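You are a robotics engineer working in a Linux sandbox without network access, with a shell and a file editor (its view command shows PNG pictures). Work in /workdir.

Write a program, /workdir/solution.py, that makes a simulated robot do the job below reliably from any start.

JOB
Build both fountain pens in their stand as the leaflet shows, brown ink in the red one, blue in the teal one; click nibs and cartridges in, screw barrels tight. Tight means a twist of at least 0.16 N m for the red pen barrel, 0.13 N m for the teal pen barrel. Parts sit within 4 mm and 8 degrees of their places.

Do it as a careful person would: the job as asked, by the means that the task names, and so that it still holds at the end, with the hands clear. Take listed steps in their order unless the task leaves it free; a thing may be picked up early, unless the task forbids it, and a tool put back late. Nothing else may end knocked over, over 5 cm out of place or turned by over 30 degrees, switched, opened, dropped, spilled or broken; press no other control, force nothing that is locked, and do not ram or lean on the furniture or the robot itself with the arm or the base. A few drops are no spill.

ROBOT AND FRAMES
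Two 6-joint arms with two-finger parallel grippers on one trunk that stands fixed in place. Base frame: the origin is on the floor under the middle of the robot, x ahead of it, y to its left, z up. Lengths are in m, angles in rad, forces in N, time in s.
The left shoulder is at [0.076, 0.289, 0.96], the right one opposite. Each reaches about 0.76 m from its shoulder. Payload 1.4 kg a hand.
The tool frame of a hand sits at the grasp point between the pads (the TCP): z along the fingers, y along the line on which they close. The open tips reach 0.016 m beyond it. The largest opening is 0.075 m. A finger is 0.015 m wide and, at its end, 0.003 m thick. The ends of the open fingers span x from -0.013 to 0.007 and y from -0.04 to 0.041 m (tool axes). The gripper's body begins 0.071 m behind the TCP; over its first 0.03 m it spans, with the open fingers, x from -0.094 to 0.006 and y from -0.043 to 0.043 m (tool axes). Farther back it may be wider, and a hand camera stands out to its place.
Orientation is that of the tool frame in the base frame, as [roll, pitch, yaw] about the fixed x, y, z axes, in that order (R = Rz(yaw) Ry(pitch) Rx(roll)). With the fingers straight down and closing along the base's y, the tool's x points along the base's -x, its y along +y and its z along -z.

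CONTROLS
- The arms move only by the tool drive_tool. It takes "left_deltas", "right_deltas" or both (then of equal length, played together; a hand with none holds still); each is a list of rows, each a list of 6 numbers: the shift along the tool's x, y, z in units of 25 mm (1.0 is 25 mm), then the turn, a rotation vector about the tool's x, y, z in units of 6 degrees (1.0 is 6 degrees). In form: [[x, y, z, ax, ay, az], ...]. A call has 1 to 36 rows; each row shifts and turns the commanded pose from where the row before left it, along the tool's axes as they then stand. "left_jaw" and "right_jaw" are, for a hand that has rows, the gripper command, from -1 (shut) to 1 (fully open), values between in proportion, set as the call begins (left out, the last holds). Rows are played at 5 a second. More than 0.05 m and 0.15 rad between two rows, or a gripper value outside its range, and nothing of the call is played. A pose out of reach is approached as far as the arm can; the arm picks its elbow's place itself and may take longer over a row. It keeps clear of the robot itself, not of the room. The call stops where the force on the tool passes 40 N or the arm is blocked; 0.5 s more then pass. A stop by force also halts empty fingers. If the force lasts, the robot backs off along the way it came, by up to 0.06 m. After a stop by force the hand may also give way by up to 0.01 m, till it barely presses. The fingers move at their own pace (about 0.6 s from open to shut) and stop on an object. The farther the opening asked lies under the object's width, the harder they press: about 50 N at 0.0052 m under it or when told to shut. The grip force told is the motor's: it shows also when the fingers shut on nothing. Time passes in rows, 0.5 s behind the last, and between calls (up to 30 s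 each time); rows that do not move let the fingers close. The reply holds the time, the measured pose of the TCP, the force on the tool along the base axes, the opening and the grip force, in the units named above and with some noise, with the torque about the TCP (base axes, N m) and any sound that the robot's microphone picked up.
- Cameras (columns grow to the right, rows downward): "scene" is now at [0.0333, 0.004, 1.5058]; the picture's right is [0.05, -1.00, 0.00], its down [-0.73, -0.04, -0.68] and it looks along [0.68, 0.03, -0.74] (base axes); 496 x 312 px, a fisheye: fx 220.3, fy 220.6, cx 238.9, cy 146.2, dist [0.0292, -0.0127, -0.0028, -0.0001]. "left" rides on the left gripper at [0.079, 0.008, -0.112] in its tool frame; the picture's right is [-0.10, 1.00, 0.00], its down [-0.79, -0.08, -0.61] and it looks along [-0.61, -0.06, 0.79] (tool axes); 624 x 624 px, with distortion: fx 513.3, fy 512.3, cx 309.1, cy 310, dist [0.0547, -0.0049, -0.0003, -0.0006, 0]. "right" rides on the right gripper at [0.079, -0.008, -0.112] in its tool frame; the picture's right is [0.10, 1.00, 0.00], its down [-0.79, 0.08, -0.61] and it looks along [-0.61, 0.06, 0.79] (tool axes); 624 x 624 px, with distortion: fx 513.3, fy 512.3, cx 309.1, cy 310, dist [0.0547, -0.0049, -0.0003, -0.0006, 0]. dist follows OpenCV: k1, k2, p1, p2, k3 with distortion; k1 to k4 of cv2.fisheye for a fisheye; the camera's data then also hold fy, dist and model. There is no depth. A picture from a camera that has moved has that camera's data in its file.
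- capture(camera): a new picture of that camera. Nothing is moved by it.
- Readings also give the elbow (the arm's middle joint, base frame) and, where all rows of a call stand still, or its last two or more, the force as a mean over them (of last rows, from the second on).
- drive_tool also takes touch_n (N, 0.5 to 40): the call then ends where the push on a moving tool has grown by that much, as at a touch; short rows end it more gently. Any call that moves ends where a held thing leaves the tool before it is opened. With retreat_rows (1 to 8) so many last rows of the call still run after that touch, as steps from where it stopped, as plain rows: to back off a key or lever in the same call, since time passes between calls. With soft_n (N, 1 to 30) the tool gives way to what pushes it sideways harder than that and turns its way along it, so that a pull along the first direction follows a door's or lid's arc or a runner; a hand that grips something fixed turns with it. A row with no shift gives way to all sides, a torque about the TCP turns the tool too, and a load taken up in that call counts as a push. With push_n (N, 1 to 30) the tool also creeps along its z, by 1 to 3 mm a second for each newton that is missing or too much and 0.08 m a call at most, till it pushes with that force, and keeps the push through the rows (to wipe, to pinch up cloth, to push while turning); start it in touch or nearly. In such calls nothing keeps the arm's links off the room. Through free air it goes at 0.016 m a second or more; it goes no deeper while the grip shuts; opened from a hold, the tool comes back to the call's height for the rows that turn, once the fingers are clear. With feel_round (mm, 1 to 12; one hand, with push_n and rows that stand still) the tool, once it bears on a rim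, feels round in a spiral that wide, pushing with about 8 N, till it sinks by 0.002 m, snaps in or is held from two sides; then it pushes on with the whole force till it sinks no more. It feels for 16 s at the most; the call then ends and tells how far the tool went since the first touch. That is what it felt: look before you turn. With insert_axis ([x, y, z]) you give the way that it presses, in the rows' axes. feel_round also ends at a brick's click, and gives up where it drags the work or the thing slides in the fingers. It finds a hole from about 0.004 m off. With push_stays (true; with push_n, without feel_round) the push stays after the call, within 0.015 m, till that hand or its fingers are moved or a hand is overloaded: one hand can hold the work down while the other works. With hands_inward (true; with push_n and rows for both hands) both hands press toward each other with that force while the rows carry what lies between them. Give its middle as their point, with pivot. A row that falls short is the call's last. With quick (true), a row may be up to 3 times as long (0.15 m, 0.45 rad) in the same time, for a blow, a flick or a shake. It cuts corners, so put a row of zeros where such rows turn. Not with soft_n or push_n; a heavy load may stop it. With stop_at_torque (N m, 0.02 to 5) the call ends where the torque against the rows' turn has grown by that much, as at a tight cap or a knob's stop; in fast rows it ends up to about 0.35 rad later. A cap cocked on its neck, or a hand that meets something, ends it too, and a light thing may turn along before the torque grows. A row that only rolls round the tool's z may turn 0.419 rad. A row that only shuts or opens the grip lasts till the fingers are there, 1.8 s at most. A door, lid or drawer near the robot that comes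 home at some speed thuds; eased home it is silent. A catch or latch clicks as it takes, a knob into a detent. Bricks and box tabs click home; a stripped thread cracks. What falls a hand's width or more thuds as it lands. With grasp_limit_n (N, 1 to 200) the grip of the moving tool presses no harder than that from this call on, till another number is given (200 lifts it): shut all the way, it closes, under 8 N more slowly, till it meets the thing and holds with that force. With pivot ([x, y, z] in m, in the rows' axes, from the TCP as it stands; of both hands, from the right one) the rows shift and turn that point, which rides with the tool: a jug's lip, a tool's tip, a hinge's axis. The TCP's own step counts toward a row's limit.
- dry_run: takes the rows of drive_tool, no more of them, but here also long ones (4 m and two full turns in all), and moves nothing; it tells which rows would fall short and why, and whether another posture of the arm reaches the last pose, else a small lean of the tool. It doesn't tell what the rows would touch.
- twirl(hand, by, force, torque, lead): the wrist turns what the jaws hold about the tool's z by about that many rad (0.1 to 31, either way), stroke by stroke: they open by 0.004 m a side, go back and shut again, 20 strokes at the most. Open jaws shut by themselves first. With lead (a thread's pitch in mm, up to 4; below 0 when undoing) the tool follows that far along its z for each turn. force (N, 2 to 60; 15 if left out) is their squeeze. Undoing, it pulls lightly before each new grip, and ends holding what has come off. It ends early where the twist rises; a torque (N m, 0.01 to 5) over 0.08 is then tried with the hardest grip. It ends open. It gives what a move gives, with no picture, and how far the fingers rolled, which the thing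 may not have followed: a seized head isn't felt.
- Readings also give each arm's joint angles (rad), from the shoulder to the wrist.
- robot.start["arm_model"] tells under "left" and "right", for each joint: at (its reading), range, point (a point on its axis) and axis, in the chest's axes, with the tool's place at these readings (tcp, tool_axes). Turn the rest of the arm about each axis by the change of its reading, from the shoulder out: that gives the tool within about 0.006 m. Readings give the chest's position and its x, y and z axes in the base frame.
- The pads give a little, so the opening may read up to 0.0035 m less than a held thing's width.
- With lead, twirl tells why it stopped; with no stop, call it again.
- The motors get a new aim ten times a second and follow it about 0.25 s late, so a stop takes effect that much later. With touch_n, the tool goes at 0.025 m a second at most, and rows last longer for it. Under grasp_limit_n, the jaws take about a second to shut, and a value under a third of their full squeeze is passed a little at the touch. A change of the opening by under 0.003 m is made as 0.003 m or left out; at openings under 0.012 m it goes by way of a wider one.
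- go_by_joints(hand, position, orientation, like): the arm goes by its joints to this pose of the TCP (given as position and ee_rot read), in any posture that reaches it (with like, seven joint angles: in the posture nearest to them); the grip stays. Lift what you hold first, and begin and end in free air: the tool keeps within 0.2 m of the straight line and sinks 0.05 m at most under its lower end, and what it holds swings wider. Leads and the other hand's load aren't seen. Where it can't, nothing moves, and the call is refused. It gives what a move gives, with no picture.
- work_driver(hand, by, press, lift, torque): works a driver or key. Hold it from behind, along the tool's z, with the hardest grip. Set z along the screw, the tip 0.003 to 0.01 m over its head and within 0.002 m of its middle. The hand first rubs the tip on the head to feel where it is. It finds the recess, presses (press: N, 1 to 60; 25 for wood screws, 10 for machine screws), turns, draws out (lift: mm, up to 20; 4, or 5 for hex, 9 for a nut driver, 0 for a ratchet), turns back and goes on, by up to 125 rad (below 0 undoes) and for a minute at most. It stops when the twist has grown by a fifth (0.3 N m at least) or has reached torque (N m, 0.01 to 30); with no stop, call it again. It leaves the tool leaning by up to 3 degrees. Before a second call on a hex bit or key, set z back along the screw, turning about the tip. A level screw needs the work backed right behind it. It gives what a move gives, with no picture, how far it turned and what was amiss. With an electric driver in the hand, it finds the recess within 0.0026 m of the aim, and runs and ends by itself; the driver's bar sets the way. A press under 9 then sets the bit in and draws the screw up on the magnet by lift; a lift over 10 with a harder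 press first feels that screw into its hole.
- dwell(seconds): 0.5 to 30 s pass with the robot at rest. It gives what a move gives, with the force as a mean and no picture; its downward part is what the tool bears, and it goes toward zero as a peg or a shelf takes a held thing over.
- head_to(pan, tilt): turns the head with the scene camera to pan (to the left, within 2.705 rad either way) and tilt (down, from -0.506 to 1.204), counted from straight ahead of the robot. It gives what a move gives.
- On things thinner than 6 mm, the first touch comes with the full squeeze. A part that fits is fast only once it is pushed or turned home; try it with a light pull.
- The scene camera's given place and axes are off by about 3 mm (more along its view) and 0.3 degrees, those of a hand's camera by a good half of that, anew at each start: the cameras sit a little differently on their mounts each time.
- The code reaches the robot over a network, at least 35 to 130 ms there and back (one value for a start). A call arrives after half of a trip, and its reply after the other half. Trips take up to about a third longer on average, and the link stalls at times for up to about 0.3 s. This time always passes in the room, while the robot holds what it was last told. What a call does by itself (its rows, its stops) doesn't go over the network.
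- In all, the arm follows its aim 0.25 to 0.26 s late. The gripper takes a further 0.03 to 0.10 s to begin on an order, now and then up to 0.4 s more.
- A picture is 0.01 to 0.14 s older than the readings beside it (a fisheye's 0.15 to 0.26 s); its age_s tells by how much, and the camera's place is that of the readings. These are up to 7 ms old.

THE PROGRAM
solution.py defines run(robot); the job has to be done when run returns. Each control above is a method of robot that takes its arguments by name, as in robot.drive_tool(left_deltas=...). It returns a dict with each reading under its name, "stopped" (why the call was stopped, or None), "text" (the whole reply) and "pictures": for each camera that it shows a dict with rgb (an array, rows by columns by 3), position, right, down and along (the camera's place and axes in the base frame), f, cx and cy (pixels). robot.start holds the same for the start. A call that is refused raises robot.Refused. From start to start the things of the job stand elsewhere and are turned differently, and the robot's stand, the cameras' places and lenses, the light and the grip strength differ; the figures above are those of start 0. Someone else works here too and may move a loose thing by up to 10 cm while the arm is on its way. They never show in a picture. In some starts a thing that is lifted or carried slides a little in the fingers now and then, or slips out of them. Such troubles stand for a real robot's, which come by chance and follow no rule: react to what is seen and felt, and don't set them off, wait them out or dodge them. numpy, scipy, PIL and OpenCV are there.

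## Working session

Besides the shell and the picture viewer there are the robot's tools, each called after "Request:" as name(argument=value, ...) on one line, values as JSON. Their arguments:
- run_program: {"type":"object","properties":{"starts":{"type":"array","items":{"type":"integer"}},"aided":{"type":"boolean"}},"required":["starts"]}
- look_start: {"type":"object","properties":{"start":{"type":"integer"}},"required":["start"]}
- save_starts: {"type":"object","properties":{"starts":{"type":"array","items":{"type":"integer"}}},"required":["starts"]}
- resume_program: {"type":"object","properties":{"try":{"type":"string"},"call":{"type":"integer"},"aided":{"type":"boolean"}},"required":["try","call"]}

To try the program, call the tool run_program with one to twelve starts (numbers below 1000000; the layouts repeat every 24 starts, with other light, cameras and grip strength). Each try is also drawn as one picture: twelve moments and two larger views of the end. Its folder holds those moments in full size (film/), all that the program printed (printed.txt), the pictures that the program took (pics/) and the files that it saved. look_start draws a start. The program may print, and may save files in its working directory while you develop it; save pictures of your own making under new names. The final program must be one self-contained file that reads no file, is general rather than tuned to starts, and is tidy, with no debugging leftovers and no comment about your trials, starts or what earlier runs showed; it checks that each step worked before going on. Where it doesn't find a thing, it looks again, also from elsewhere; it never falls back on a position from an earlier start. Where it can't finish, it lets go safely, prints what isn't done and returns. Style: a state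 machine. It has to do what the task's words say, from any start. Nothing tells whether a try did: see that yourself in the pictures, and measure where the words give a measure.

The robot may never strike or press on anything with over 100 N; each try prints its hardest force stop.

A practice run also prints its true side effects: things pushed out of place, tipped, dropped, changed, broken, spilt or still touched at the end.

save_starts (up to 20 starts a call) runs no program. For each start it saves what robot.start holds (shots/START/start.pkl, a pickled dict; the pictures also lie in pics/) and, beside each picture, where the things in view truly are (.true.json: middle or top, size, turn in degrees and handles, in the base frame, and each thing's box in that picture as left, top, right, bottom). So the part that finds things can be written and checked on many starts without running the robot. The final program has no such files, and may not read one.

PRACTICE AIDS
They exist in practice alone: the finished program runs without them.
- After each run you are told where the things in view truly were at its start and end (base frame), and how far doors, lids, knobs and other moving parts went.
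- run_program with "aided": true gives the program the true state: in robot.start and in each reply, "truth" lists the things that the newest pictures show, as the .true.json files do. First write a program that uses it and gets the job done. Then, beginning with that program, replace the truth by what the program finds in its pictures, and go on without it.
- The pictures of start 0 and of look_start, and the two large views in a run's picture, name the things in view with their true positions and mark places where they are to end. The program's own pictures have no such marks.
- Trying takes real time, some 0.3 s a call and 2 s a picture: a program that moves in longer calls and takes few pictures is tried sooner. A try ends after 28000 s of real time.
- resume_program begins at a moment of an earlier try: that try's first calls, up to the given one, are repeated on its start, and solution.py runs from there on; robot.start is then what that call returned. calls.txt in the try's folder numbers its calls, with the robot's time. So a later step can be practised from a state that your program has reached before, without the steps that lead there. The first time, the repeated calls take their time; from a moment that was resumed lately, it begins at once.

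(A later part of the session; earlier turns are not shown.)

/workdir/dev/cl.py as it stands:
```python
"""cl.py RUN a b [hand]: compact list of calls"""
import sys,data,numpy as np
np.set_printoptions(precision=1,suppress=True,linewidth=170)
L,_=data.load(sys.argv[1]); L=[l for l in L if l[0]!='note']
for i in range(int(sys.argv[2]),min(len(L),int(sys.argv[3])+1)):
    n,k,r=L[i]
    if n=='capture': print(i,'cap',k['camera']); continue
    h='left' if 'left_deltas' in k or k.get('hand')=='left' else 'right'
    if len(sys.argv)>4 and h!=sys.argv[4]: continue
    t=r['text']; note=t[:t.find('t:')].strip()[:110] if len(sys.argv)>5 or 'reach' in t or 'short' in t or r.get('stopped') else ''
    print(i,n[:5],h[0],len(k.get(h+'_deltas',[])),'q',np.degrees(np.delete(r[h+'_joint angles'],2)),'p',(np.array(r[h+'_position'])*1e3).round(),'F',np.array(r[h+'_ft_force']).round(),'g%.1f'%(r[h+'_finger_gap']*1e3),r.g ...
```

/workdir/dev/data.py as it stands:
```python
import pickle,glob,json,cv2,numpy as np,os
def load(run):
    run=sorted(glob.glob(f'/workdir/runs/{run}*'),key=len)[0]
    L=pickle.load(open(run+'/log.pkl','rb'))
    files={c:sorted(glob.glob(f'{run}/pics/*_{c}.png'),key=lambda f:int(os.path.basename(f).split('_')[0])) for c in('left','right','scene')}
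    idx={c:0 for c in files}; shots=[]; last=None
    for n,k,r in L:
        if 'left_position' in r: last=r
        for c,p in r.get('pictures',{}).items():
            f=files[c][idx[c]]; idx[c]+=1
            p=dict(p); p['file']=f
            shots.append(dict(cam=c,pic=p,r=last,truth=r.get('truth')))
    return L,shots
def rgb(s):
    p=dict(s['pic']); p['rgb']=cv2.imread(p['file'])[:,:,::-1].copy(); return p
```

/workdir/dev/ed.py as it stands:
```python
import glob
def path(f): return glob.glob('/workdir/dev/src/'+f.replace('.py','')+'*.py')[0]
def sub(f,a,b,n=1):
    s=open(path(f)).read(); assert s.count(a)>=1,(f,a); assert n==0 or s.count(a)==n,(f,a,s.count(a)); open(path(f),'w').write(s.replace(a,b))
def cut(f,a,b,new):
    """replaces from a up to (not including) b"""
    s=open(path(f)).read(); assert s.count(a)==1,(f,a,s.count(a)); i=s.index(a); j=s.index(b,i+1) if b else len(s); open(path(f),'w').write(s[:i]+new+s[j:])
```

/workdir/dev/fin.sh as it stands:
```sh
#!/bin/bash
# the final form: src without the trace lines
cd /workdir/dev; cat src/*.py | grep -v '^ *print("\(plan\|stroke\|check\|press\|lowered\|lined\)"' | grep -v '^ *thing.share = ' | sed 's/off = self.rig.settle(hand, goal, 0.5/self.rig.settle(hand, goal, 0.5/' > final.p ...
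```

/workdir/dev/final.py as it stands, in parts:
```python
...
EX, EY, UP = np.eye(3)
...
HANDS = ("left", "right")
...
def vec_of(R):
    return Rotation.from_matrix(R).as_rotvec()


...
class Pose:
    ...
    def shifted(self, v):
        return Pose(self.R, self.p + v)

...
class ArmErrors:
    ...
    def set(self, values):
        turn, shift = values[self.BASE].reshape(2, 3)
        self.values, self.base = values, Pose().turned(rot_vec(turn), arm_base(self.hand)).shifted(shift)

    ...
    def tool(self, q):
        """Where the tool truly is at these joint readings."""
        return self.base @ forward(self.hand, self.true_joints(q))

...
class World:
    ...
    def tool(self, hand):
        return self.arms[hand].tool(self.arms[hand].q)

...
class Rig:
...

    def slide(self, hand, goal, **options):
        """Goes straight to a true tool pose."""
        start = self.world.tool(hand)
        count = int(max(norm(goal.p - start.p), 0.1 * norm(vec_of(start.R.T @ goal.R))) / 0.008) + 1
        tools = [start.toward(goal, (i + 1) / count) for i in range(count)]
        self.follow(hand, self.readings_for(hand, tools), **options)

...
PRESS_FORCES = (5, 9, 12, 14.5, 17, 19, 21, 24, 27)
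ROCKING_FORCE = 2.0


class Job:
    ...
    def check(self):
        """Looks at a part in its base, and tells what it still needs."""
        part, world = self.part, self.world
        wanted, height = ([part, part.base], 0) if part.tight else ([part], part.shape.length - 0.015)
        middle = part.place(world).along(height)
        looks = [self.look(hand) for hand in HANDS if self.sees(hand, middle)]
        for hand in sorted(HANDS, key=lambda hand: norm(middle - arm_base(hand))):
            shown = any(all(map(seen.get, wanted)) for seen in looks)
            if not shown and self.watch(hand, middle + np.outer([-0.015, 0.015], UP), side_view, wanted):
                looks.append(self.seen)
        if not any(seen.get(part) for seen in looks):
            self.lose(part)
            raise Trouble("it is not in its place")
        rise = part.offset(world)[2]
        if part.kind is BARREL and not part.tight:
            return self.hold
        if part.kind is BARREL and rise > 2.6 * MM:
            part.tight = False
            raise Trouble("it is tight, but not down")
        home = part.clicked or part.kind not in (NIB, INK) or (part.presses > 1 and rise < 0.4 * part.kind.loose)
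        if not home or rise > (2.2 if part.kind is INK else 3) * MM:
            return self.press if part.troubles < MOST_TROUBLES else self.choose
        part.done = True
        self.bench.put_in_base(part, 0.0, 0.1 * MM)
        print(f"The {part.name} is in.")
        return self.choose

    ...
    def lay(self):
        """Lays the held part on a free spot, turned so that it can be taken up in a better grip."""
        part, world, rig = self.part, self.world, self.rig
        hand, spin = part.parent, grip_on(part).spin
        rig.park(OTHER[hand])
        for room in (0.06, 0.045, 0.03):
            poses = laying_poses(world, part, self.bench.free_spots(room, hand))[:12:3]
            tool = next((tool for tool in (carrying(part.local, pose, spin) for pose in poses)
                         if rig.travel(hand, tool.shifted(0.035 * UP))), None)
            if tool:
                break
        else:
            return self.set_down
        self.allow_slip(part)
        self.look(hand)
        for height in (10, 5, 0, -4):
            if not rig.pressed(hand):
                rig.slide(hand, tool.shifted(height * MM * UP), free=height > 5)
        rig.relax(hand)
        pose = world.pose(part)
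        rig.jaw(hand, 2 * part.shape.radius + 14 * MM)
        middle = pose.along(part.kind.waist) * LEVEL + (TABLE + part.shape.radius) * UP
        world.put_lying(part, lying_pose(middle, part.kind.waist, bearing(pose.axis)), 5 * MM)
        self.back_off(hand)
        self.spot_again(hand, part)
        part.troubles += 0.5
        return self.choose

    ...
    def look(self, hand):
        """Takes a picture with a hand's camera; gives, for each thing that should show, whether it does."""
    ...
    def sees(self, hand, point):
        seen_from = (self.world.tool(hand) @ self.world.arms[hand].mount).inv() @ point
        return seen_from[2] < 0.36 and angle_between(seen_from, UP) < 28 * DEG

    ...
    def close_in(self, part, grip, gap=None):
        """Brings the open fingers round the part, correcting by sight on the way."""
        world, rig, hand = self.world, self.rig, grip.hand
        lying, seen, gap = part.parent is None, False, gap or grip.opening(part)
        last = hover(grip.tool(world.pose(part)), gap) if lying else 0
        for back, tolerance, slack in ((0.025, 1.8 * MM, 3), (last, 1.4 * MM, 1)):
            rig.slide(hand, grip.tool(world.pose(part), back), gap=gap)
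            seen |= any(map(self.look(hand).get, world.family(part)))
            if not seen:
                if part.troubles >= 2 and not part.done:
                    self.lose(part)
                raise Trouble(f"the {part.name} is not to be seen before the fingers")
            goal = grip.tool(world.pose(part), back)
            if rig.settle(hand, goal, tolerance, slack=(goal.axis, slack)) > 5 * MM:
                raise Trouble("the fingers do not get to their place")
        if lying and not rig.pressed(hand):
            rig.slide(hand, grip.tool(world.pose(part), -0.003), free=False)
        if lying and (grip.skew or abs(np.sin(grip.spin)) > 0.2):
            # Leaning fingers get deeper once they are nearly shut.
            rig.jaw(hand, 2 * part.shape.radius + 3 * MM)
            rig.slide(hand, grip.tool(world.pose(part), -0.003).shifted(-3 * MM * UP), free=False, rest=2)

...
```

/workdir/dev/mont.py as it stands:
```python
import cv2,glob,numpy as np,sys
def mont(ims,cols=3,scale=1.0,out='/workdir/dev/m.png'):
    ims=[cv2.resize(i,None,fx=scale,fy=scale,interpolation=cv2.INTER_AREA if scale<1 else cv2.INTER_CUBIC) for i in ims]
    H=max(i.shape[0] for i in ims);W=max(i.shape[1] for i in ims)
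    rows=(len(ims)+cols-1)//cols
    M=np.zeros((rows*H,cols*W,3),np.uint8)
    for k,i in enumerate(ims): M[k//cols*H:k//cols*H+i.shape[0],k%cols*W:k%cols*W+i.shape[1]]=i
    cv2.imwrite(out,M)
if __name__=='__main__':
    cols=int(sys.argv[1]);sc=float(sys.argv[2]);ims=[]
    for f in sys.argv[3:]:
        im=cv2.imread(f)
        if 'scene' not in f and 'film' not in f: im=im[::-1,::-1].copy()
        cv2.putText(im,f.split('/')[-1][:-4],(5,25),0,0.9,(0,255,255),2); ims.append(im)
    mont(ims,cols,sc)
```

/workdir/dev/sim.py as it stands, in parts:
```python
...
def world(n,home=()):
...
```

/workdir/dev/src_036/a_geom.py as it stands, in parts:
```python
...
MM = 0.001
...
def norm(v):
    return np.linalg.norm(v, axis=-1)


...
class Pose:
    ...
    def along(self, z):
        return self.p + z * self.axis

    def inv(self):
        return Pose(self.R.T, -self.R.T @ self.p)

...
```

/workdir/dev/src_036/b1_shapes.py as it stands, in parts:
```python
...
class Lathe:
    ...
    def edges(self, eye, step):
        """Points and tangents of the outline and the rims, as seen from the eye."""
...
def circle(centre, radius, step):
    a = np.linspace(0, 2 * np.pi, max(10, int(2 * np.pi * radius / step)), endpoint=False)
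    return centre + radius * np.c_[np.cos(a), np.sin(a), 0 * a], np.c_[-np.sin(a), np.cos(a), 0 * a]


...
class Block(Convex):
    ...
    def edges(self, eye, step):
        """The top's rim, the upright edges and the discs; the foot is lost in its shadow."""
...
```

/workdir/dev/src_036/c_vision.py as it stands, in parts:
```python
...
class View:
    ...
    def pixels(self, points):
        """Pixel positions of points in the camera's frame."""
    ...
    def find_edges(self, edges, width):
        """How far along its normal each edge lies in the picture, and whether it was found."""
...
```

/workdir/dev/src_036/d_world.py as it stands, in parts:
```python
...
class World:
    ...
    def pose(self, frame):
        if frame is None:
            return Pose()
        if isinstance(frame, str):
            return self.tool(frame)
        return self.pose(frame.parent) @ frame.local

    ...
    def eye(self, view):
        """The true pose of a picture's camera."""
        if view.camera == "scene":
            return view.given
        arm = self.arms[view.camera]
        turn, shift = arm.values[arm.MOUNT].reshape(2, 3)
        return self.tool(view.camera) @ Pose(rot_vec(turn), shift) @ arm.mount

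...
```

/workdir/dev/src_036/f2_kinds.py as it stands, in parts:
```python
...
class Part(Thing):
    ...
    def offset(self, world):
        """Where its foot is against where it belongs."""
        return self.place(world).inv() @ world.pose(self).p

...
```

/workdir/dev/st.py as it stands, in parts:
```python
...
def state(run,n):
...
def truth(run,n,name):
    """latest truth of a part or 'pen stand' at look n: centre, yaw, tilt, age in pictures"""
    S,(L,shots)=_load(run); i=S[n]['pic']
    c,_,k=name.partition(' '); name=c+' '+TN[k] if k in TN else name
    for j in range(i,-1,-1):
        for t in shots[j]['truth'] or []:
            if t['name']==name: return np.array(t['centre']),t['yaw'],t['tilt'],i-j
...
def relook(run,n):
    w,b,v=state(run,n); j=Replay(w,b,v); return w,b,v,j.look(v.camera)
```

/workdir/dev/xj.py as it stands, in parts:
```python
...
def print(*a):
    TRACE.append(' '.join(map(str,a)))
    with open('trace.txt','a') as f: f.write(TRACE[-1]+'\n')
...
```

```bash
cd /workdir/dev; cat > t32.py <<'E'
import data,glob,os,re,sys
import numpy as np
for d in sorted(glob.glob('../runs/%s*'%sys.argv[1])):
    run=os.path.basename(d)
    try: L,_=data.load(run)
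    except Exception as e: continue
    L=[l for l in L if l[0]!='note']; F=0
    for i,(n,k,r) in enumerate(L):
        for h in ('left','right'):
            if h+'_ft_force' in r: F=max(F,np.linalg.norm(r[h+'_ft_force']))
        if 'out of reach' in r.get('text','') or r.get('stopped'):
            h='left' if 'left_deltas' in k else 'right'
            print(run,i,r.get('stopped'),np.degrees(np.delete(r[h+'_joint angles'],2)).round(0),np.round(r[h+'_position'],3), [re.sub('.*can: ','',l)[:110] for l in r['text'].split('\n') if 'reach' in l][:1], len(k.get(h+'_deltas',[])))
        if r.get('heard') and 'snap' not in str(r['heard']): print(run,i,'heard',r['heard'])
    print(run,'max force read %.0f'%F)
E
python3 t32.py 036; python3 cl.py 036_start4 256 266 left | cut -c1-130;  ./tr.sh 036_start6 400 | tail -9;  ./tr.sh 036_start10 330 | grep -A1 "red nib\|blue ink"
```

```text
036_start1 max force read 17
036_start10 max force read 16
036_start14 max force read 17
036_start4 271 None [ 71.  73.  65.  75. 163. -52.] [ 0.353 -0.033  0.838] ["row 15 (row 15: the arm would meet the robot's body; short by 0.003 m and 0.0 rad)"] 16
036_start4 max force read 17
036_start6 778 None [ 69.  12. 137. -19. 154.  39.] [0.32  0.011 0.906] ["row 2 (row 2: the arm would meet the robot's body; short by 0.004 m and 0.0 rad)"] 3
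036_start6 782 None [ 71.  10. 136. -13. 156.  43.] [0.307 0.01  0.912] ["row 5 (row 5: the arm would meet the robot's body; short by 0.003 m and 0.0 rad)"] 15
036_start6 max force read 18
036_start7 max force read 21
036_start8 max force read 17
036_start9 max force read 18
256 go_by l 0 q [ 65.3  59.6  79.8  51.4 165.2 -72. ] p [394. -14. 875.] F [ 0.  3. -0.] g14.5  
257 go_by l 0 q [ 65.3  59.5  79.8  51.4 165.3 -71.8] p [394. -14. 875.] F [ 1.  0. -1.] g14.5  
258 go_by l 0 q [ 65.3  59.5  79.9  51.5 165.2 -71.9] p [393. -14. 875.] F [ 0. -2. -1.] g14.5  
259 go_by l 0 q [ 65.3  59.5  79.8  51.4 165.3 -71.8] p [394. -14. 875.] F [ 0. -0.  0.] g14.5  
260 cap left
261 cap right
262 go_by l 0 q [ 65.2  58.7  80.5  50.9 163.9 -73.9] p [394. -14. 875.] F [-0.  0. -4.] g14.5  
263 go_by l 0 q [ 65.2  59.   79.6  52.4 163.5 -72.9] p [394. -14. 875.] F [ 0. -5. -1.] g14.5  
264 go_by l 0 q [ 65.2  58.6  79.5  51.8 163.6 -73. ] p [394. -16. 878.] F [-0. -5. -4.] g14.5  
265 go_by l 0 q [ 65.2  58.6  79.6  51.7 163.5 -73. ] p [395. -16. 877.] F [-1. -1. -1.] g14.5  
266 drive l 7 q [ 65.3  61.4  79.8  51.5 163.2 -73.1] p [392. -11. 856.] F [-1.  4.  3.] g14.5  
hold red barrel @499 #101 ; plan left -36 70 57 80 80 50 90
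reach red barrel @510 #104 12 10 11 11 6 10 11 12 6 10 10 9 32 26 29 26 26 23 25 26 27 26 28 ; The red barrel took a twist of 0.22 N m. ; ck [ 0.4 -0.6 0.3]
pick teal barrel @691 #131
insert teal barrel @708 #135 ; lined 1.0 [ 2.3 2.1 51] ; lined 1.2 [ 2.9 2.1 53] ; lo [-0.6 -1.1 11] T T ; ck [-0.1 -0.6 11]
hold teal barrel @758 #142 ; plan right -45 290 57 72 0 50 100
reach teal barrel @775 #145 ; !the left arm was stopped (out of reach) ; ck [-0.1 -0.6 11]
hold teal barrel @796 #146 ; plan right -55 290 57 50 340 50 100
reach teal barrel @811 #149 4 8 7 7 10 7 8 9 7 4 5 28 28 ; The teal barrel took a twist of 0.21 N m. ; ck [-0.4 -0.2 0.6]
finish  @934 #166 ; Both pens are built.
pick red nib @189 #44
insert red nib @214 #48 ; lined 0.6 [ 4.6 -2.7 54] ; lined 0.3 [ 3.5 -2.9 54] ; lined 0.6 [ 4.2 -3.2 54] ; lo [-0.2 1.5 8.9] T T ; ck [ 0.2 -0.0 -0.5]
press red nib @252 #57 5* ; ck [-0.1 0.5 -1.6]
pick blue ink @273 #61
insert blue ink @293 #65 ; lined 0.3 [ 0.6 -2.7 22] ; lined 0.3 [ 0.5 -2.5 22] ; lo [-0.9 -1.2 3.2] T T
press blue ink @327 #70 5 9 12 ; ck [-0.0 0.3 4.8]
press blue ink @337 #72 5 9 12 14* ; ck [ 0.0 -0.0 0.4 ]
pick brown ink @367 #76
```

Request:
run_program(starts=[35,15,22,18,20,21,24,40], aided=true)

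```text
start 35: the program ran to its end; ended at 2233 s after 1195 calls; force stops 0; side effects: none; picture: runs/037_start35/film.png
truly, at the start (base frame, m): pen stand middle [0.578, 0.021, 0.756], turned 47.0 degrees; teal desk pen cap middle [0.441, -0.101, 0.794], turned -43.0 degrees; red nib section middle [0.494, 0.112, 0.748], turned 128.0 degrees; brown ink cartridge middle [0.405, -0.066, 0.793], turned -43.0 degrees; red pen barrel middle [0.72, 0.168, 0.823], turned -25.0 degrees; teal nib section middle [0.446, 0.007, 0.748], turned 16.0 degrees; teal pen barrel middle [0.478, -0.135, 0.823], turned -43.0 degrees; pen part holder middle [0.423, -0.084, 0.772], turned -43.0 degrees
truly, at the end (base frame, m): pen stand middle [0.578, 0.022, 0.756], turned 46.0 degrees; red nib section middle [0.547, -0.011, 0.8], turned 52.0 degrees; red pen barrel middle [0.547, -0.011, 0.857], turned -73.0 degrees; teal pen barrel middle [0.609, 0.054, 0.857], turned -48.0 degrees; pen part holder middle [0.423, -0.084, 0.772], turned -43.0 degrees
0 troubles; Both pens are built.

start 15: the program ran to its end; ended at 2093 s after 1054 calls; force stops 0; side effects: none; picture: runs/037_start15/film.png
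truly, at the start (base frame, m): pen stand middle [0.567, -0.034, 0.756], turned -94.0 degrees; red desk pen cap middle [0.48, 0.214, 0.794], turned -9.0 degrees; teal desk pen cap middle [0.517, -0.177, 0.794], turned 3.0 degrees; red nib section middle [0.433, -0.061, 0.748], turned 171.0 degrees; brown ink cartridge middle [0.467, -0.18, 0.793], turned 3.0 degrees; red pen barrel middle [0.53, 0.206, 0.823], turned -9.0 degrees; teal nib section middle [0.442, 0.047, 0.748], turned 45.0 degrees; blue ink cartridge middle [0.431, 0.222, 0.793], turned -9.0 degrees; teal pen barrel middle [0.567, -0.175, 0.823], turned 3.0 degrees; pen part holder middle [0.492, -0.179, 0.772], turned 3.0 degrees; pen part holder middle [0.456, 0.218, 0.772], turned -9.0 degrees
truly, at the end (base frame, m): pen stand middle [0.565, -0.035, 0.756], turned -93.0 degrees; teal desk pen cap middle [0.563, -0.08, 0.778], turned -46.0 degrees; red pen barrel middle [0.568, 0.011, 0.857], turned 9.0 degrees; teal nib section middle [0.563, -0.08, 0.8], turned 165.0 degrees; teal pen barrel middle [0.563, -0.08, 0.857], turned 12.0 degrees; pen part holder middle [0.455, 0.218, 0.772], turned -9.0 degrees; pen part holder middle [0.492, -0.179, 0.772], turned 3.0 degrees
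2 troubles; Both pens are built.

start 22: the program ran to its end; ended at 1846 s after 951 calls; force stops 1, the hardest at 40 N; side effects: none; picture: runs/037_start22/film.png
truly, at the start (base frame, m): pen stand middle [0.481, 0.07, 0.756], turned 63.0 degrees; red desk pen cap middle [0.501, 0.211, 0.794], turned 1.0 degrees; teal desk pen cap middle [0.521, -0.148, 0.794], turned 3.0 degrees; red nib section middle [0.351, -0.106, 0.748], turned 138.0 degrees; brown ink cartridge middle [0.471, -0.15, 0.793], turned 3.0 degrees; red pen barrel middle [0.551, 0.211, 0.823], turned 1.0 degrees; teal nib section middle [0.52, 0.316, 0.748], turned -78.0 degrees; blue ink cartridge middle [0.451, 0.21, 0.793], turned 1.0 degrees; teal pen barrel middle [0.57, -0.146, 0.823], turned 3.0 degrees; pen part holder middle [0.476, 0.211, 0.772], turned 1.0 degrees; pen part holder middle [0.496, -0.149, 0.772], turned 3.0 degrees; pen leaflet middle [0.728, 0.074, 0.873], turned -91.0 degrees
truly, at the end (base frame, m): pen stand middle [0.481, 0.07, 0.756], turned 62.0 degrees; red desk pen cap middle [0.46, 0.03, 0.778], turned -28.0 degrees; teal desk pen cap middle [0.502, 0.11, 0.778], turned 37.0 degrees; red nib section middle [0.461, 0.031, 0.8], turned -178.0 degrees; red pen barrel middle [0.461, 0.031, 0.857], turned -72.0 degrees; teal nib section middle [0.502, 0.11, 0.8], turned 178.0 degrees; teal pen barrel middle [0.502, 0.11, 0.857], turned -34.0 degrees; pen part holder middle [0.476, 0.211, 0.772], turned 1.0 degrees; pen part holder middle [0.495, -0.149, 0.772], turned 3.0 degrees
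3 troubles; Both pens are built.

start 18: the program ran to its end; ended at 1696 s after 795 calls; force stops 0; side effects: none; picture: runs/037_start18/film.png
truly, at the start (base frame, m): pen stand middle [0.413, -0.08, 0.756], turned -34.0 degrees; teal desk pen cap middle [0.423, -0.222, 0.794], turned 0.0 degrees; red nib section middle [0.476, 0.047, 0.748], turned 163.0 degrees; brown ink cartridge middle [0.373, -0.222, 0.793], turned 0.0 degrees; red pen barrel middle [0.522, 0.213, 0.823], turned -3.0 degrees; blue ink cartridge middle [0.422, 0.218, 0.793], turned -3.0 degrees; teal pen barrel middle [0.473, -0.223, 0.823], turned 0.0 degrees; pen part holder middle [0.398, -0.222, 0.772], turned 0.0 degrees; pen part holder middle [0.447, 0.217, 0.772], turned -3.0 degrees
truly, at the end (base frame, m): pen stand middle [0.413, -0.08, 0.756], turned -34.0 degrees; red desk pen cap middle [0.376, -0.055, 0.778], turned 0.0 degrees; teal desk pen cap middle [0.451, -0.105, 0.778], turned -3.0 degrees; red nib section middle [0.376, -0.055, 0.8], turned 109.0 degrees; red pen barrel middle [0.376, -0.055, 0.857], turned -28.0 degrees; teal nib section middle [0.451, -0.105, 0.8], turned 146.0 degrees; teal pen barrel middle [0.451, -0.105, 0.857], turned -11.0 degrees; pen part holder middle [0.399, -0.222, 0.772], turned 0.0 degrees; pen part holder middle [0.447, 0.217, 0.772], turned -3.0 degrees
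0 troubles; Both pens are built.

start 20: the program ran to its end; ended at 2257 s after 1097 calls; force stops 0; side effects: none; picture: runs/037_start20/film.png
truly, at the start (base frame, m): pen stand middle [0.446, -0.022, 0.756], turned 90.0 degrees; teal desk pen cap middle [0.455, -0.223, 0.794], turned 1.0 degrees; red nib section middle [0.316, -0.06, 0.748], turned -145.0 degrees; brown ink cartridge middle [0.405, -0.224, 0.793], turned 1.0 degrees; red pen barrel middle [0.536, 0.212, 0.823], turned 1.0 degrees; teal nib section middle [0.4, 0.125, 0.748], turned -150.0 degrees; blue ink cartridge middle [0.436, 0.21, 0.793], turned 1.0 degrees; teal pen barrel middle [0.505, -0.223, 0.823], turned 1.0 degrees; pen part holder middle [0.43, -0.223, 0.772], turned 1.0 degrees; pen part holder middle [0.461, 0.211, 0.772], turned 1.0 degrees
truly, at the end (base frame, m): pen stand middle [0.446, -0.022, 0.756], turned 90.0 degrees; red desk pen cap middle [0.447, -0.067, 0.778], turned -15.0 degrees; teal desk pen cap middle [0.446, 0.023, 0.778], turned -35.0 degrees; red nib section middle [0.447, -0.067, 0.8], turned 162.0 degrees; red pen barrel middle [0.447, -0.067, 0.857], turned -40.0 degrees; teal nib section middle [0.446, 0.023, 0.8], turned 117.0 degrees; teal pen barrel middle [0.446, 0.023, 0.857], turned -38.0 degrees; pen part holder middle [0.43, -0.224, 0.772], turned 0.0 degrees; pen part holder middle [0.461, 0.211, 0.772], turned 1.0 degrees
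3 troubles; Both pens are built.

start 21: the program ran to its end; ended at 2433 s after 1208 calls; force stops 0; side effects: none; picture: runs/037_start21/film.png
truly, at the start (base frame, m): pen stand middle [0.444, 0.015, 0.756], turned -98.0 degrees; teal desk pen cap middle [0.442, -0.204, 0.794], turned -2.0 degrees; red nib section middle [0.424, -0.118, 0.748], turned 139.0 degrees; brown ink cartridge middle [0.392, -0.203, 0.793], turned -2.0 degrees; red pen barrel middle [0.523, 0.227, 0.823], turned -2.0 degrees; blue ink cartridge middle [0.423, 0.231, 0.793], turned -2.0 degrees; teal pen barrel middle [0.492, -0.206, 0.823], turned -2.0 degrees; pen part holder middle [0.417, -0.203, 0.772], turned -2.0 degrees; pen part holder middle [0.448, 0.23, 0.772], turned -2.0 degrees; pen leaflet middle [0.647, -0.041, 0.873], turned -96.0 degrees
truly, at the end (base frame, m): pen stand middle [0.444, 0.015, 0.756], turned -98.0 degrees; red pen barrel middle [0.451, 0.059, 0.857], turned -75.0 degrees; teal nib section middle [0.438, -0.029, 0.8], turned -154.0 degrees; teal pen barrel middle [0.438, -0.029, 0.857], turned -16.0 degrees; pen part holder middle [0.448, 0.23, 0.772], turned -2.0 degrees; pen part holder middle [0.417, -0.204, 0.772], turned -2.0 degrees
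4 troubles; Both pens are built.

start 24: the program ran to its end; ended at 2326 s after 1188 calls; force stops 0; side effects: none; picture: runs/037_start24/film.png
truly, at the start (base frame, m): pen stand middle [0.574, 0.016, 0.756], turned -91.0 degrees; red desk pen cap middle [0.473, 0.205, 0.794], turned -23.0 degrees; teal desk pen cap middle [0.527, -0.167, 0.794], turned -11.0 degrees; red nib section middle [0.477, -0.022, 0.748], turned -153.0 degrees; brown ink cartridge middle [0.478, -0.157, 0.793], turned -11.0 degrees; red pen barrel middle [0.519, 0.186, 0.823], turned -23.0 degrees; blue ink cartridge middle [0.427, 0.225, 0.793], turned -23.0 degrees; teal pen barrel middle [0.576, -0.176, 0.823], turned -11.0 degrees; pen part holder middle [0.502, -0.162, 0.772], turned -11.0 degrees; pen part holder middle [0.45, 0.215, 0.772], turned -23.0 degrees
truly, at the end (base frame, m): pen stand middle [0.573, 0.016, 0.756], turned -91.0 degrees; red pen barrel middle [0.574, 0.061, 0.857], turned -58.0 degrees; teal nib section middle [0.572, -0.029, 0.8], turned -179.0 degrees; teal pen barrel middle [0.572, -0.029, 0.857], turned -69.0 degrees; pen part holder middle [0.45, 0.215, 0.772], turned -23.0 degrees; pen part holder middle [0.502, -0.162, 0.772], turned -11.0 degrees
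2 troubles; Both pens are built.

start 40: the program ran to its end; ended at 2238 s after 1008 calls; force stops 0; side effects: none; picture: runs/037_start40/film.png
truly, at the start (base frame, m): pen stand middle [0.405, 0.037, 0.756], turned 43.0 degrees; red desk pen cap middle [0.45, 0.284, 0.794], turned -15.0 degrees; teal desk pen cap middle [0.423, -0.119, 0.794], turned 4.0 degrees; red nib section middle [0.641, -0.152, 0.748], turned -109.0 degrees; brown ink cartridge middle [0.373, -0.122, 0.793], turned 4.0 degrees; red pen barrel middle [0.498, 0.27, 0.823], turned -15.0 degrees; teal nib section middle [0.521, 0.169, 0.748], turned 38.0 degrees; teal pen barrel middle [0.473, -0.116, 0.823], turned 4.0 degrees; pen part holder middle [0.398, -0.12, 0.772], turned 4.0 degrees; pen part holder middle [0.425, 0.29, 0.772], turned -15.0 degrees; pen leaflet middle [0.674, 0.1, 0.873], turned -90.0 degrees
truly, at the end (base frame, m): pen stand middle [0.405, 0.037, 0.756], turned 43.0 degrees; red desk pen cap middle [0.372, 0.007, 0.778], turned -11.0 degrees; teal desk pen cap middle [0.438, 0.068, 0.778], turned 9.0 degrees; red nib section middle [0.372, 0.007, 0.8], turned 83.0 degrees; red pen barrel middle [0.372, 0.007, 0.857], turned 62.0 degrees; teal nib section middle [0.438, 0.068, 0.8], turned 91.0 degrees; teal pen barrel middle [0.438, 0.068, 0.857], turned 16.0 degrees; pen part holder middle [0.425, 0.29, 0.772], turned -15.0 degrees; pen part holder middle [0.398, -0.12, 0.772], turned 4.0 degrees
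2 troubles; Both pens are built.
```

```bash
cd /workdir/dev; for s in 35 15 22 18 20 21 24 40; do echo "-- $s"; ./tr.sh 037_start$s 2000 | grep '!' | sed -E 's/lined [^;]*; //g' | cut -c1-250; grep -h "took a twist" ../runs/037_start$s/trace.txt | sed 's/The //; s/ barrel took a twist of//' | tr '\n' ' '; grep -c '^press.*snap' ../runs/037_start$s/trace.txt; done; python3 t32.py 037 | cut -c1-260
```

```text
-- 35
teal 0.40 N m. red 0.47 N m. 4
-- 15
reach red barrel @467 #88 12 8 8 10 10 9 8 6 7 ; !the right arm was stopped (out of reach) ; ck [0.5 0.1 2.3]
reach teal barrel @780 #133 9 7 11 9 8 9 8 8 8 7 11 9 6 10 8 8 8 10 6 8 9 36 46 ; The teal barrel took a twist of 0.37 N m. ; ck [ 0.4 -0.3 3.3 ] ; !it is tight, but not down ; ck [ 0.4 -0.3 3.0 ]
red 0.32 N m. teal 0.37 N m. teal 0.29 N m. 4
-- 22
pick red cap @58 #12 ; !the right arm has no free way back
pick red nib @188 #38 ; !the right arm was stopped (stopped in row 3 (right hand): the force on the tool passed its limit at 40 N (the readings are from after the stop); the commanded pose is now the measured one)
reach teal barrel @451 #94 7 8 9 7 9 7 12 9 11 12 16 ; !it is not to be seen between the fingers ; ck [ 0.0 -0.0 0.5]
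teal 0.43 N m. red 0.29 N m. 4
-- 18
teal 0.37 N m. red 0.24 N m. 4
-- 20
pick teal barrel @656 #118 ; !the right arm finds no free way
reach teal barrel @721 #132 8 7 9 9 11 10 8 8 10 6 7 10 7 10 11 11 10 8 10 8 17 14 42 23 25 44 ; The teal barrel took a twist of 0.35 N m. ; ck [ 1.1 -0.3 3.6] ; !it is tight, but not down ; ck [ 1.2 -0.2 2.8]
reach teal barrel @961 #166 ; !the right arm finds no free way ; ck [1.5 0.0 2.4]
red 0.30 N m. teal 0.35 N m. teal 0.25 N m. 4
-- 21
reach red barrel @463 #89 11 11 7 6 10 12 12 10 8 12 8 15 42 43 ; The red barrel took a twist of 0.33 N m. ; ck [-0.7 -0.0 2.8] ; !it is tight, but not down ; ck [-0.8 -0.3 1.9]
reach red barrel @641 #111 45 36 ; The red barrel took a twist of 0.34 N m. ; ck [-0.8 -0.2 5.3] ; !it is tight, but not down ; ck [-1.1 -0.3 2.6]
reach red barrel @706 #120 31 35 37 ; The red barrel took a twist of 0.27 N m. ; ck [-0.8 -0.5 2.8] ; !it is tight, but not down ; ck [-1.0 -0.6 2.1]
reach red barrel @780 #131 29 38 32 ; The red barrel took a twist of 0.28 N m. ; ck [-0.7 -0.2 5.3] ; !it is tight, but not down ; ck [-1.0 -0.3 4.0]
red 0.33 N m. red 0.34 N m. red 0.27 N m. red 0.28 N m. red 0.42 N m. teal 0.22 N m. 4
-- 24
reach red barrel @547 #99 ; !the right arm finds no free way ; ck [ 0.1 -0.1 3.6 ]
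reach red barrel @575 #103 5 9 8 7 8 8 9 6 7 10 7 7 7 8 7 24 18 38 28 26 52 ; The red barrel took a twist of 0.44 N m. ; ck [-0.8 -0.4 4.0] ; !it is tight, but not down ; ck [-0.5 -0.2 3.1]
red 0.44 N m. red 0.24 N m. teal 0.32 N m. 4
-- 40
pick red nib @151 #38 ; !the right arm does not reach that far
reach teal barrel @477 #97 13 10 11 11 10 10 9 8 9 7 11 26 33 32 ; The teal barrel took a twist of 0.23 N m. ; ck [-0.1 0.3 2.9] ; !it is tight, but not down ; ck [0.2 0.7 0.9 ]
teal 0.23 N m. teal 0.19 N m. red 0.51 N m. 4
037_start15 568 None [ 42.  43. 103. -45. 130.  12.] [0.56  0.011 0.898] ["row 1 (row 1: the arm can't take that pose from this posture; short by 0.0 m and 0.052 rad)"] 36
037_start15 max force read 17
037_start18 max force read 17
037_start20 max force read 17
037_start21 max force read 18
037_start22 202 stopped in row 3 (right hand): the force on the tool passed its limit at 40 N (the readings are from after the stop); the commanded pose is now the measured one [ 30.  21. 145. -20.  80. -15.] [ 0.335 -0.118  0.759] [] 3
037_start22 max force read 19
037_start24 max force read 17
037_start35 max force read 17
037_start40 max force read 17
```

```bash
cd /workdir/dev; export OMP_NUM_THREADS=1; for s in 15 20 21 24 40; do grep -B5 "tight, but not" ../runs/037_start$s/trace.txt | grep "look\|check " | grep -v == | cut -c1-130; echo; done; python3 cl.py 037_start22 190 206 right | cut -c1-130; grep -A8 "== pick red nib section  call 188" ../runs/037_start22/trace.txt | cut -c1-120
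```

```text
  look 158 r d [ 0.   0.  -1.9] sta:100 teabar:88
  look 159 r d [-1.2  1.7  0.3] teabar:79 sta:97 redbar:89 teacap:84 teanib:100 hol:88 redcap:100
check teal barrel [ 0.4  -0.29  3.3 ]

  look 160 l d [ 0.8  1.3 -0.7] teabar:97 sta:88
  look 161 l d [-0.1  0.7  0.7] teabar:77 sta:96 redbar:95 teacap:91 teanib:88 redcap:100 hol:93
check teal barrel [ 1.11 -0.27  3.64]

  look 105 l d [ 0.9 -0.5 -1.4] redbar:97 sta:93 redcap:13
  look 106 l d [0.2 0.4 0.9] redbar:86 sta:93 teabar:89 redcap:100 teanib:80 teacap:90 blucar:96 rednib:86
check red barrel [-0.66 -0.03  2.84]
  look 115 l d [ 0.8 -0.3 -0.4] redbar:91 sta:85 redcap:71 rednib:87
check red barrel [-0.78 -0.25  5.26]
  look 125 l d [ 0.7  0.6 -1.3] redbar:96 sta:67 redcap:0
  look 126 l d [1.2 2.7 0.9] redbar:81 sta:96 redcap:86 teacap:89 teanib:73 teabar:83 rednib:93 blucar:100
check red barrel [-0.84 -0.46  2.79]
  look 136 l d [ 1.3 -0.4 -0.4] redbar:91 sta:84 redcap:68 rednib:79
check red barrel [-0.73 -0.2   5.31]

  look 126 l d [-0.3 -1.3 -1.4] sta:94 redbar:95
  look 127 l d [-0.4 -0.7  0.3] redbar:86 sta:89 redcap:92 teanib:74 teacap:86 rednib:100 blucar:94
check red barrel [-0.78 -0.36  3.96]

  look 113 l d [-0.6 -0.3 -1.1] teabar:94 sta:98 redcap:67 teacap:95 rednib:100 teanib:80
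check teal barrel [-0.08  0.32  2.91]

190 go_by r 0 q [ 26.9   3.4 149.2  -6.6  77.5 -18.3] p [ 318. -143.  812.] F [-0. -1. -0.] g36.7  
191 cap right
192 drive r 7 q [ 29.5  14.1 147.5 -14.8  79.4 -16.1] p [ 324. -129.  778.] F [-3. -3.  3.] g29.0  
193 go_by r 0 q [ 29.5  14.1 147.4 -14.8  79.5 -15.9] p [ 326. -129.  779.] F [0. 0. 0.] g29.0  
194 cap right
195 go_by r 0 q [ 29.6  14.1 147.4 -15.6  79.5 -15.9] p [ 328. -127.  781.] F [0. 0. 0.] g29.0  
196 go_by r 0 q [ 29.6  14.1 147.4 -15.7  79.5 -15.9] p [ 328. -126.  781.] F [ 0. -1.  1.] g29.0  
197 drive r 5 q [ 30.4  20.3 145.4 -19.   80.1 -15.2] p [ 333. -120.  761.] F [-4. -4.  2.] g29.0  
198 go_by r 0 q [ 30.4  20.3 145.4 -19.   80.1 -15.2] p [ 333. -120.  762.] F [-1.  0.  0.] g29.0  
199 cap right
200 go_by r 0 q [ 30.5  20.3 145.4 -19.7  80.1 -15.2] p [ 335. -118.  763.] F [ 1. -2. -1.] g29.0  
201 go_by r 0 q [ 30.4  20.3 145.4 -19.7  80.1 -15.2] p [ 336. -118.  763.] F [-2. -2.  0.] g29.0  
202 drive r 3 q [ 30.4  21.2 145.2 -20.2  80.1 -15. ] p [ 335. -118.  759.] F [-1. -1.  4.] g28.7  
203 go_by r 0 q [ 30.3  21.2 145.2 -20.2  80.1 -15.1] p [ 336. -119.  759.] F [-3. -1.  2.] g28.7  
== pick red nib section  call 188 t 280 cpu 32
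  look 38 r d [-0.5 -0.9  0.5] redcap:75 teanib:63 sta:88 brocar:69 redbar:100 teacap:95 hol:100
  look 39 r d [-1.1  0.1  0.2] rednib:61 redcap:76 teacap:91 hol:66 sta:90 teanib:100
  look 40 r d [-0.7  0.   0.4] rednib:54 redcap:95 hol:44
red nib section: the right arm was stopped (stopped in row 3 (right hand): the force on the tool passed its limit at 40 
== recover red nib section  call 203 t 303 cpu 35
== survey red nib section  call 209 t 311 cpu 35
== pick red nib section  call 215 t 329 cpu 36
  look 41 r d [-0.4  0.1  0.3] redcap:79 teanib:77 sta:81 brocar:81 hol:93 redbar:93 teacap:96
```

```bash
cd /workdir/dev; export OMP_NUM_THREADS=1; cat > t33.py <<'E'
from st import *
import sys
from mont import mont
ims=[]
for a in sys.argv[1:]:
    run,ns=a.split(':')
    for n in map(int,ns.split(',')):
        w0,b0,v=state(run,n); w,b,v,seen=relook(run,n); p=b.part
        def sd(w,t): return np.sqrt(np.diag(w.cov)[t.slot][5])/MM
        print(run[4:],n,'before bar %.1f(%.1f) nib %.1f(%.1f) cap %.1f(%.1f)'%tuple(x for t in (b0.part,b0.part.base,b0.part.cap) for x in (t.offset(w0)[2]/MM,sd(w0,t))),'after bar %.1f(%.1f) nib %.1f(%.1f) cap %.1f(%.1f)'%tuple(x for t in (p,p.base,p.cap) for x in (t.offset(w)[2]/MM,sd(w,t))),'err',((w.pose(p).along(p.shape.length/2)-truth(run,n,p.name)[0])/MM).round(1))
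        c=w.pose(p).along(0.012); e=w.eye(v); q=e.inv()@c; uv=v.pixels(q[None])[0]; r=62*MM*v.focal[0]/q[2]; S=460
        im=np.clip(v.image[:,:,::-1],0,255).astype(np.uint8); M=cv2.getRotationMatrix2D(tuple(map(float,uv)),180,S/(2*r)); M[:,2]+=S/2-uv
        o=np.clip(cv2.warpAffine(im,M,(S,S),flags=cv2.INTER_CUBIC)*1.3,0,255).astype(np.uint8); e=w.edges(v,[p,p.base,p.cap])
        if len(e):
            sh,fd=v.find_edges(e,2.0)
            for u,d,k in zip(e.uv@M[:,:2].T+M[:,2],sh,fd): cv2.circle(o,tuple(np.round(u*8).astype(int)),9,(0,255,0) if k and abs(d)<1.3 else (255,0,255),-1,cv2.LINE_AA,3)
        cv2.putText(o,'%s %d'%(run[9:],n),(3,15),0,.5,(255,0,255),1); ims.append(o[:,100:360])
mont(ims,6,1.0)
E
python3 t33.py 037_start21:105,106,115,136 037_start15:158,159 037_start20:160,161 037_start24:126,127 037_start40:113
```

```text
start21 105 before bar 0.0(2.0) nib -0.3(0.0) cap 0.0(1.0) after bar 4.5(1.1) nib -0.3(0.0) cap 1.1(0.9) err [-2.9 -1.2  5.3]
start21 106 before bar 4.5(1.1) nib -0.3(0.0) cap 1.1(0.9) after bar 3.0(0.4) nib -0.3(0.0) cap -0.3(0.3) err [-3.  -2.   2.4]
start21 115 before bar 0.0(2.0) nib -0.3(0.0) cap 0.0(1.0) after bar 5.2(0.7) nib -0.3(0.0) cap 1.4(0.7) err [-3.4  1.1  6.3]
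start21 136 before bar 0.0(2.0) nib -0.3(0.0) cap 0.0(1.0) after bar 5.2(0.7) nib -0.3(0.0) cap 1.3(0.7) err [-3.1  1.4  6.1]
start15 158 before bar 0.0(2.0) nib -0.6(0.0) cap 0.0(1.0) after bar 3.0(1.1) nib -0.6(0.0) cap 0.7(0.9) err [3.5 5.1 3.2]
start15 159 before bar 3.0(1.1) nib -0.6(0.0) cap 0.7(0.9) after bar 3.2(0.3) nib -0.6(0.0) cap 0.3(0.2) err [3.9 5.1 3. ]
start20 160 before bar 0.0(2.0) nib -0.6(0.0) cap 0.0(1.0) after bar 5.3(1.1) nib -0.6(0.0) cap 1.3(0.9) err [ 4.2 -3.6  5.9]
start20 161 before bar 5.1(1.1) nib -0.6(0.0) cap 1.3(0.9) after bar 3.6(0.4) nib -0.6(0.0) cap -0.1(0.2) err [ 3.8 -4.2  2.9]
start24 126 before bar 0.0(2.0) nib -0.5(0.0) cap 0.0(1.0) after bar 5.0(1.1) nib -0.5(0.0) cap 1.2(0.9) err [5.9 0.6 5.7]
start24 127 before bar 4.9(1.1) nib -0.5(0.0) cap 1.2(0.9) after bar 3.9(0.5) nib -0.5(0.0) cap 0.3(0.3) err [6.6 1.  3.7]
start40 113 before bar 0.0(2.0) nib -0.4(0.0) cap 0.0(1.0) after bar 2.9(0.6) nib -0.4(0.0) cap 0.8(0.6) err [-0.3 -1.   3.2]
```

View /workdir/dev/m.png

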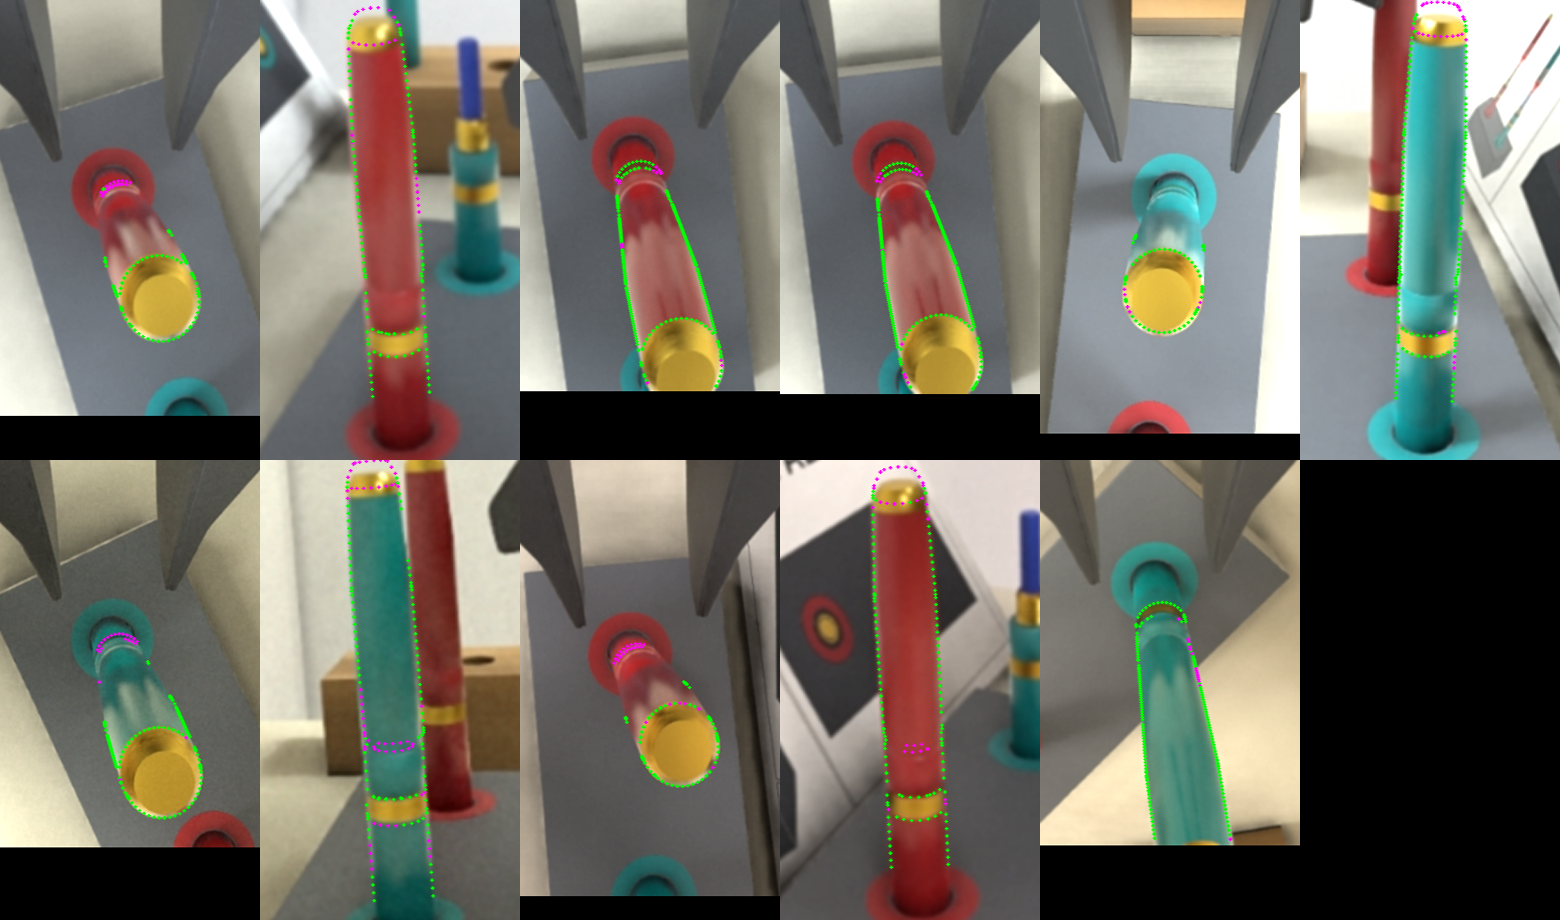

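```bash
cd /workdir/dev; export OMP_NUM_THREADS=1; cat > t34.py <<'E'
from ed import *
sub('j_job','''        """Looks at a part in its base, and tells what it still needs."""''','''        """Looks at a part in its base, and tells what it still needs. A tight barrel is judged from the side only."""''')
sub('j_job','''        looks = [self.look(hand) for hand in HANDS if self.sees(hand, middle)]''','''        looks = [self.look(hand) for hand in HANDS if self.sees(hand, middle) and not part.tight]''')
sub('e_rig','''    def slide(self, hand, goal, **options):
        """Goes straight to a true tool pose."""''','''    def slide(self, hand, goal, stride=8 * MM, **options):
        """Goes straight to a true tool pose, by this much a row."""''')
sub('e_rig','''0.1 * norm(vec_of(start.R.T @ goal.R))) / 0.008) + 1''','''0.1 * norm(vec_of(start.R.T @ goal.R))) / stride) + 1''')
sub('j_job','''            rig.slide(hand, grip.tool(world.pose(part), -0.003), free=False)''','''            rig.slide(hand, grip.tool(world.pose(part), -0.003), CREEP, free=False)''')
sub('j_job','''.shifted(-3 * MM * UP), free=False, rest=2)''','''.shifted(-3 * MM * UP), CREEP, free=False, rest=2)''')
sub('j_job','''                rig.slide(hand, tool.shifted(height * MM * UP), free=height > 5)''','''                rig.slide(hand, tool.shifted(height * MM * UP), CREEP if height < 5 else 8 * MM, free=height > 5)''')
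sub('j_job','''ROCKING_FORCE = 2.0
''','''ROCKING_FORCE = 2.0
CREEP = 1.5 * MM
''')
E
python3 t34.py; ./fin.sh; python3 - <<'E'
import ast,re,collections
src=open('final.py').read(); t=ast.parse(src)
names=collections.Counter(re.findall(r'[A-Za-z_]\w*',re.sub(r'"""[\s\S]*?"""|#.*','',src)))
defs=set()
for n in ast.walk(t):
    if isinstance(n,(ast.FunctionDef,ast.ClassDef)): defs.add(n.name)
    if isinstance(n,ast.Attribute) and isinstance(n.ctx,ast.Store): defs.add(n.attr)
    if isinstance(n,ast.Name) and isinstance(n.ctx,ast.Store): defs.add(n.id)
    if isinstance(n,ast.alias): defs.add(n.asname or n.name)
print('once:',[d for d in defs if names[d]<2 and not d.startswith('__')])
loads={n.attr for n in ast.walk(t) if isinstance(n,ast.Attribute) and isinstance(n.ctx,ast.Load)}
print('attr never read:',{n.attr for n in ast.walk(t) if isinstance(n,ast.Attribute) and isinstance(n.ctx,ast.Store)}-loads)
for f in ast.walk(t):
    if isinstance(f,ast.FunctionDef):
        L={n.id for n in ast.walk(f) if isinstance(n,ast.Name) and isinstance(n.ctx,ast.Load)}
        S={n.id for n in ast.walk(f) if isinstance(n,ast.Name) and isinstance(n.ctx,ast.Store)}|{a.arg for a in f.args.args}
        u=S-L-{'_','self'}
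        if u: print(f.name,u)
print(len(src.split('\n')),max(map(len,src.split('\n'))),sum(len(l)>125 for l in src.split('\n')))
E
grep -n "open(\|truth\|import \|start [0-9]\|trial\|earlier\|run [0-9]" final.py; grep -n "^ *#" final.py | grep -v -- "-----" | cut -c1-170
```

```text
once: ['wrap', 'LASH', 'SAG', 'OFFSET']
attr never read: set()
spot_lying {'count'}
freeing_shifts {'grip'}
edges {'eye'}
insert {'attempt'}
2880 140 9
9:import contextlib
10:import functools
11:import itertools
13:import cv2
14:import numpy as np
15:from scipy.spatial import ConvexHull, cKDTree
16:from scipy.spatial.transform import Rotation
1026:        an earlier one if there is little in it. False if they bear out none."""
19:# Geometry and kinematics
193:# Shapes
406:# The leaflet leans on a narrower support; LEAFLET is the outline of both.
416:# A finger's pieces lie on the +y side of its pad; the other finger is their mirror image.
455:# Pictures
458:# For each colour its weight, mean and spread over log(R/G), log(B/G) and the log of the brightness against
459:# that of the picture's bright parts. In the head's coarse pictures small things blend with what is behind them.
591:# The filter: where the things and the hands truly are
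690:            # In the middle of their reach the fingertips are only some millimetres off.
696:    # Bookkeeping
787:    # Poses, and how they change with the filter's values: rows of spin, then speed at the origin
831:    # Seeing
942:            # Besides, each thing's edges may be a little too wide, and shifted, in each picture;
943:            # and a camera cannot tell how what its own hand holds is pitched.
985:            # What lies in the shade between a camera's own fingers is easily mistaken.
1050:# Driving the arms
1149:    # Readings
1200:    # Moves
1338:# Keeping clear
1532:# The parts
1591:# Finding things
1741:# Grips
1984:# Screwing takes both hands, since the pen turns freely in its socket. These are the tilts and the heights
1985:# over the cap's foot of the hand that holds (its pads stay under the barrel) and of the hand that turns.
2078:# The things on the table
2225:# The job
2259:    # States
2569:    # Looking
2662:    # Moving
2714:            # Leaning fingers get deeper once they are nearly shut.
```

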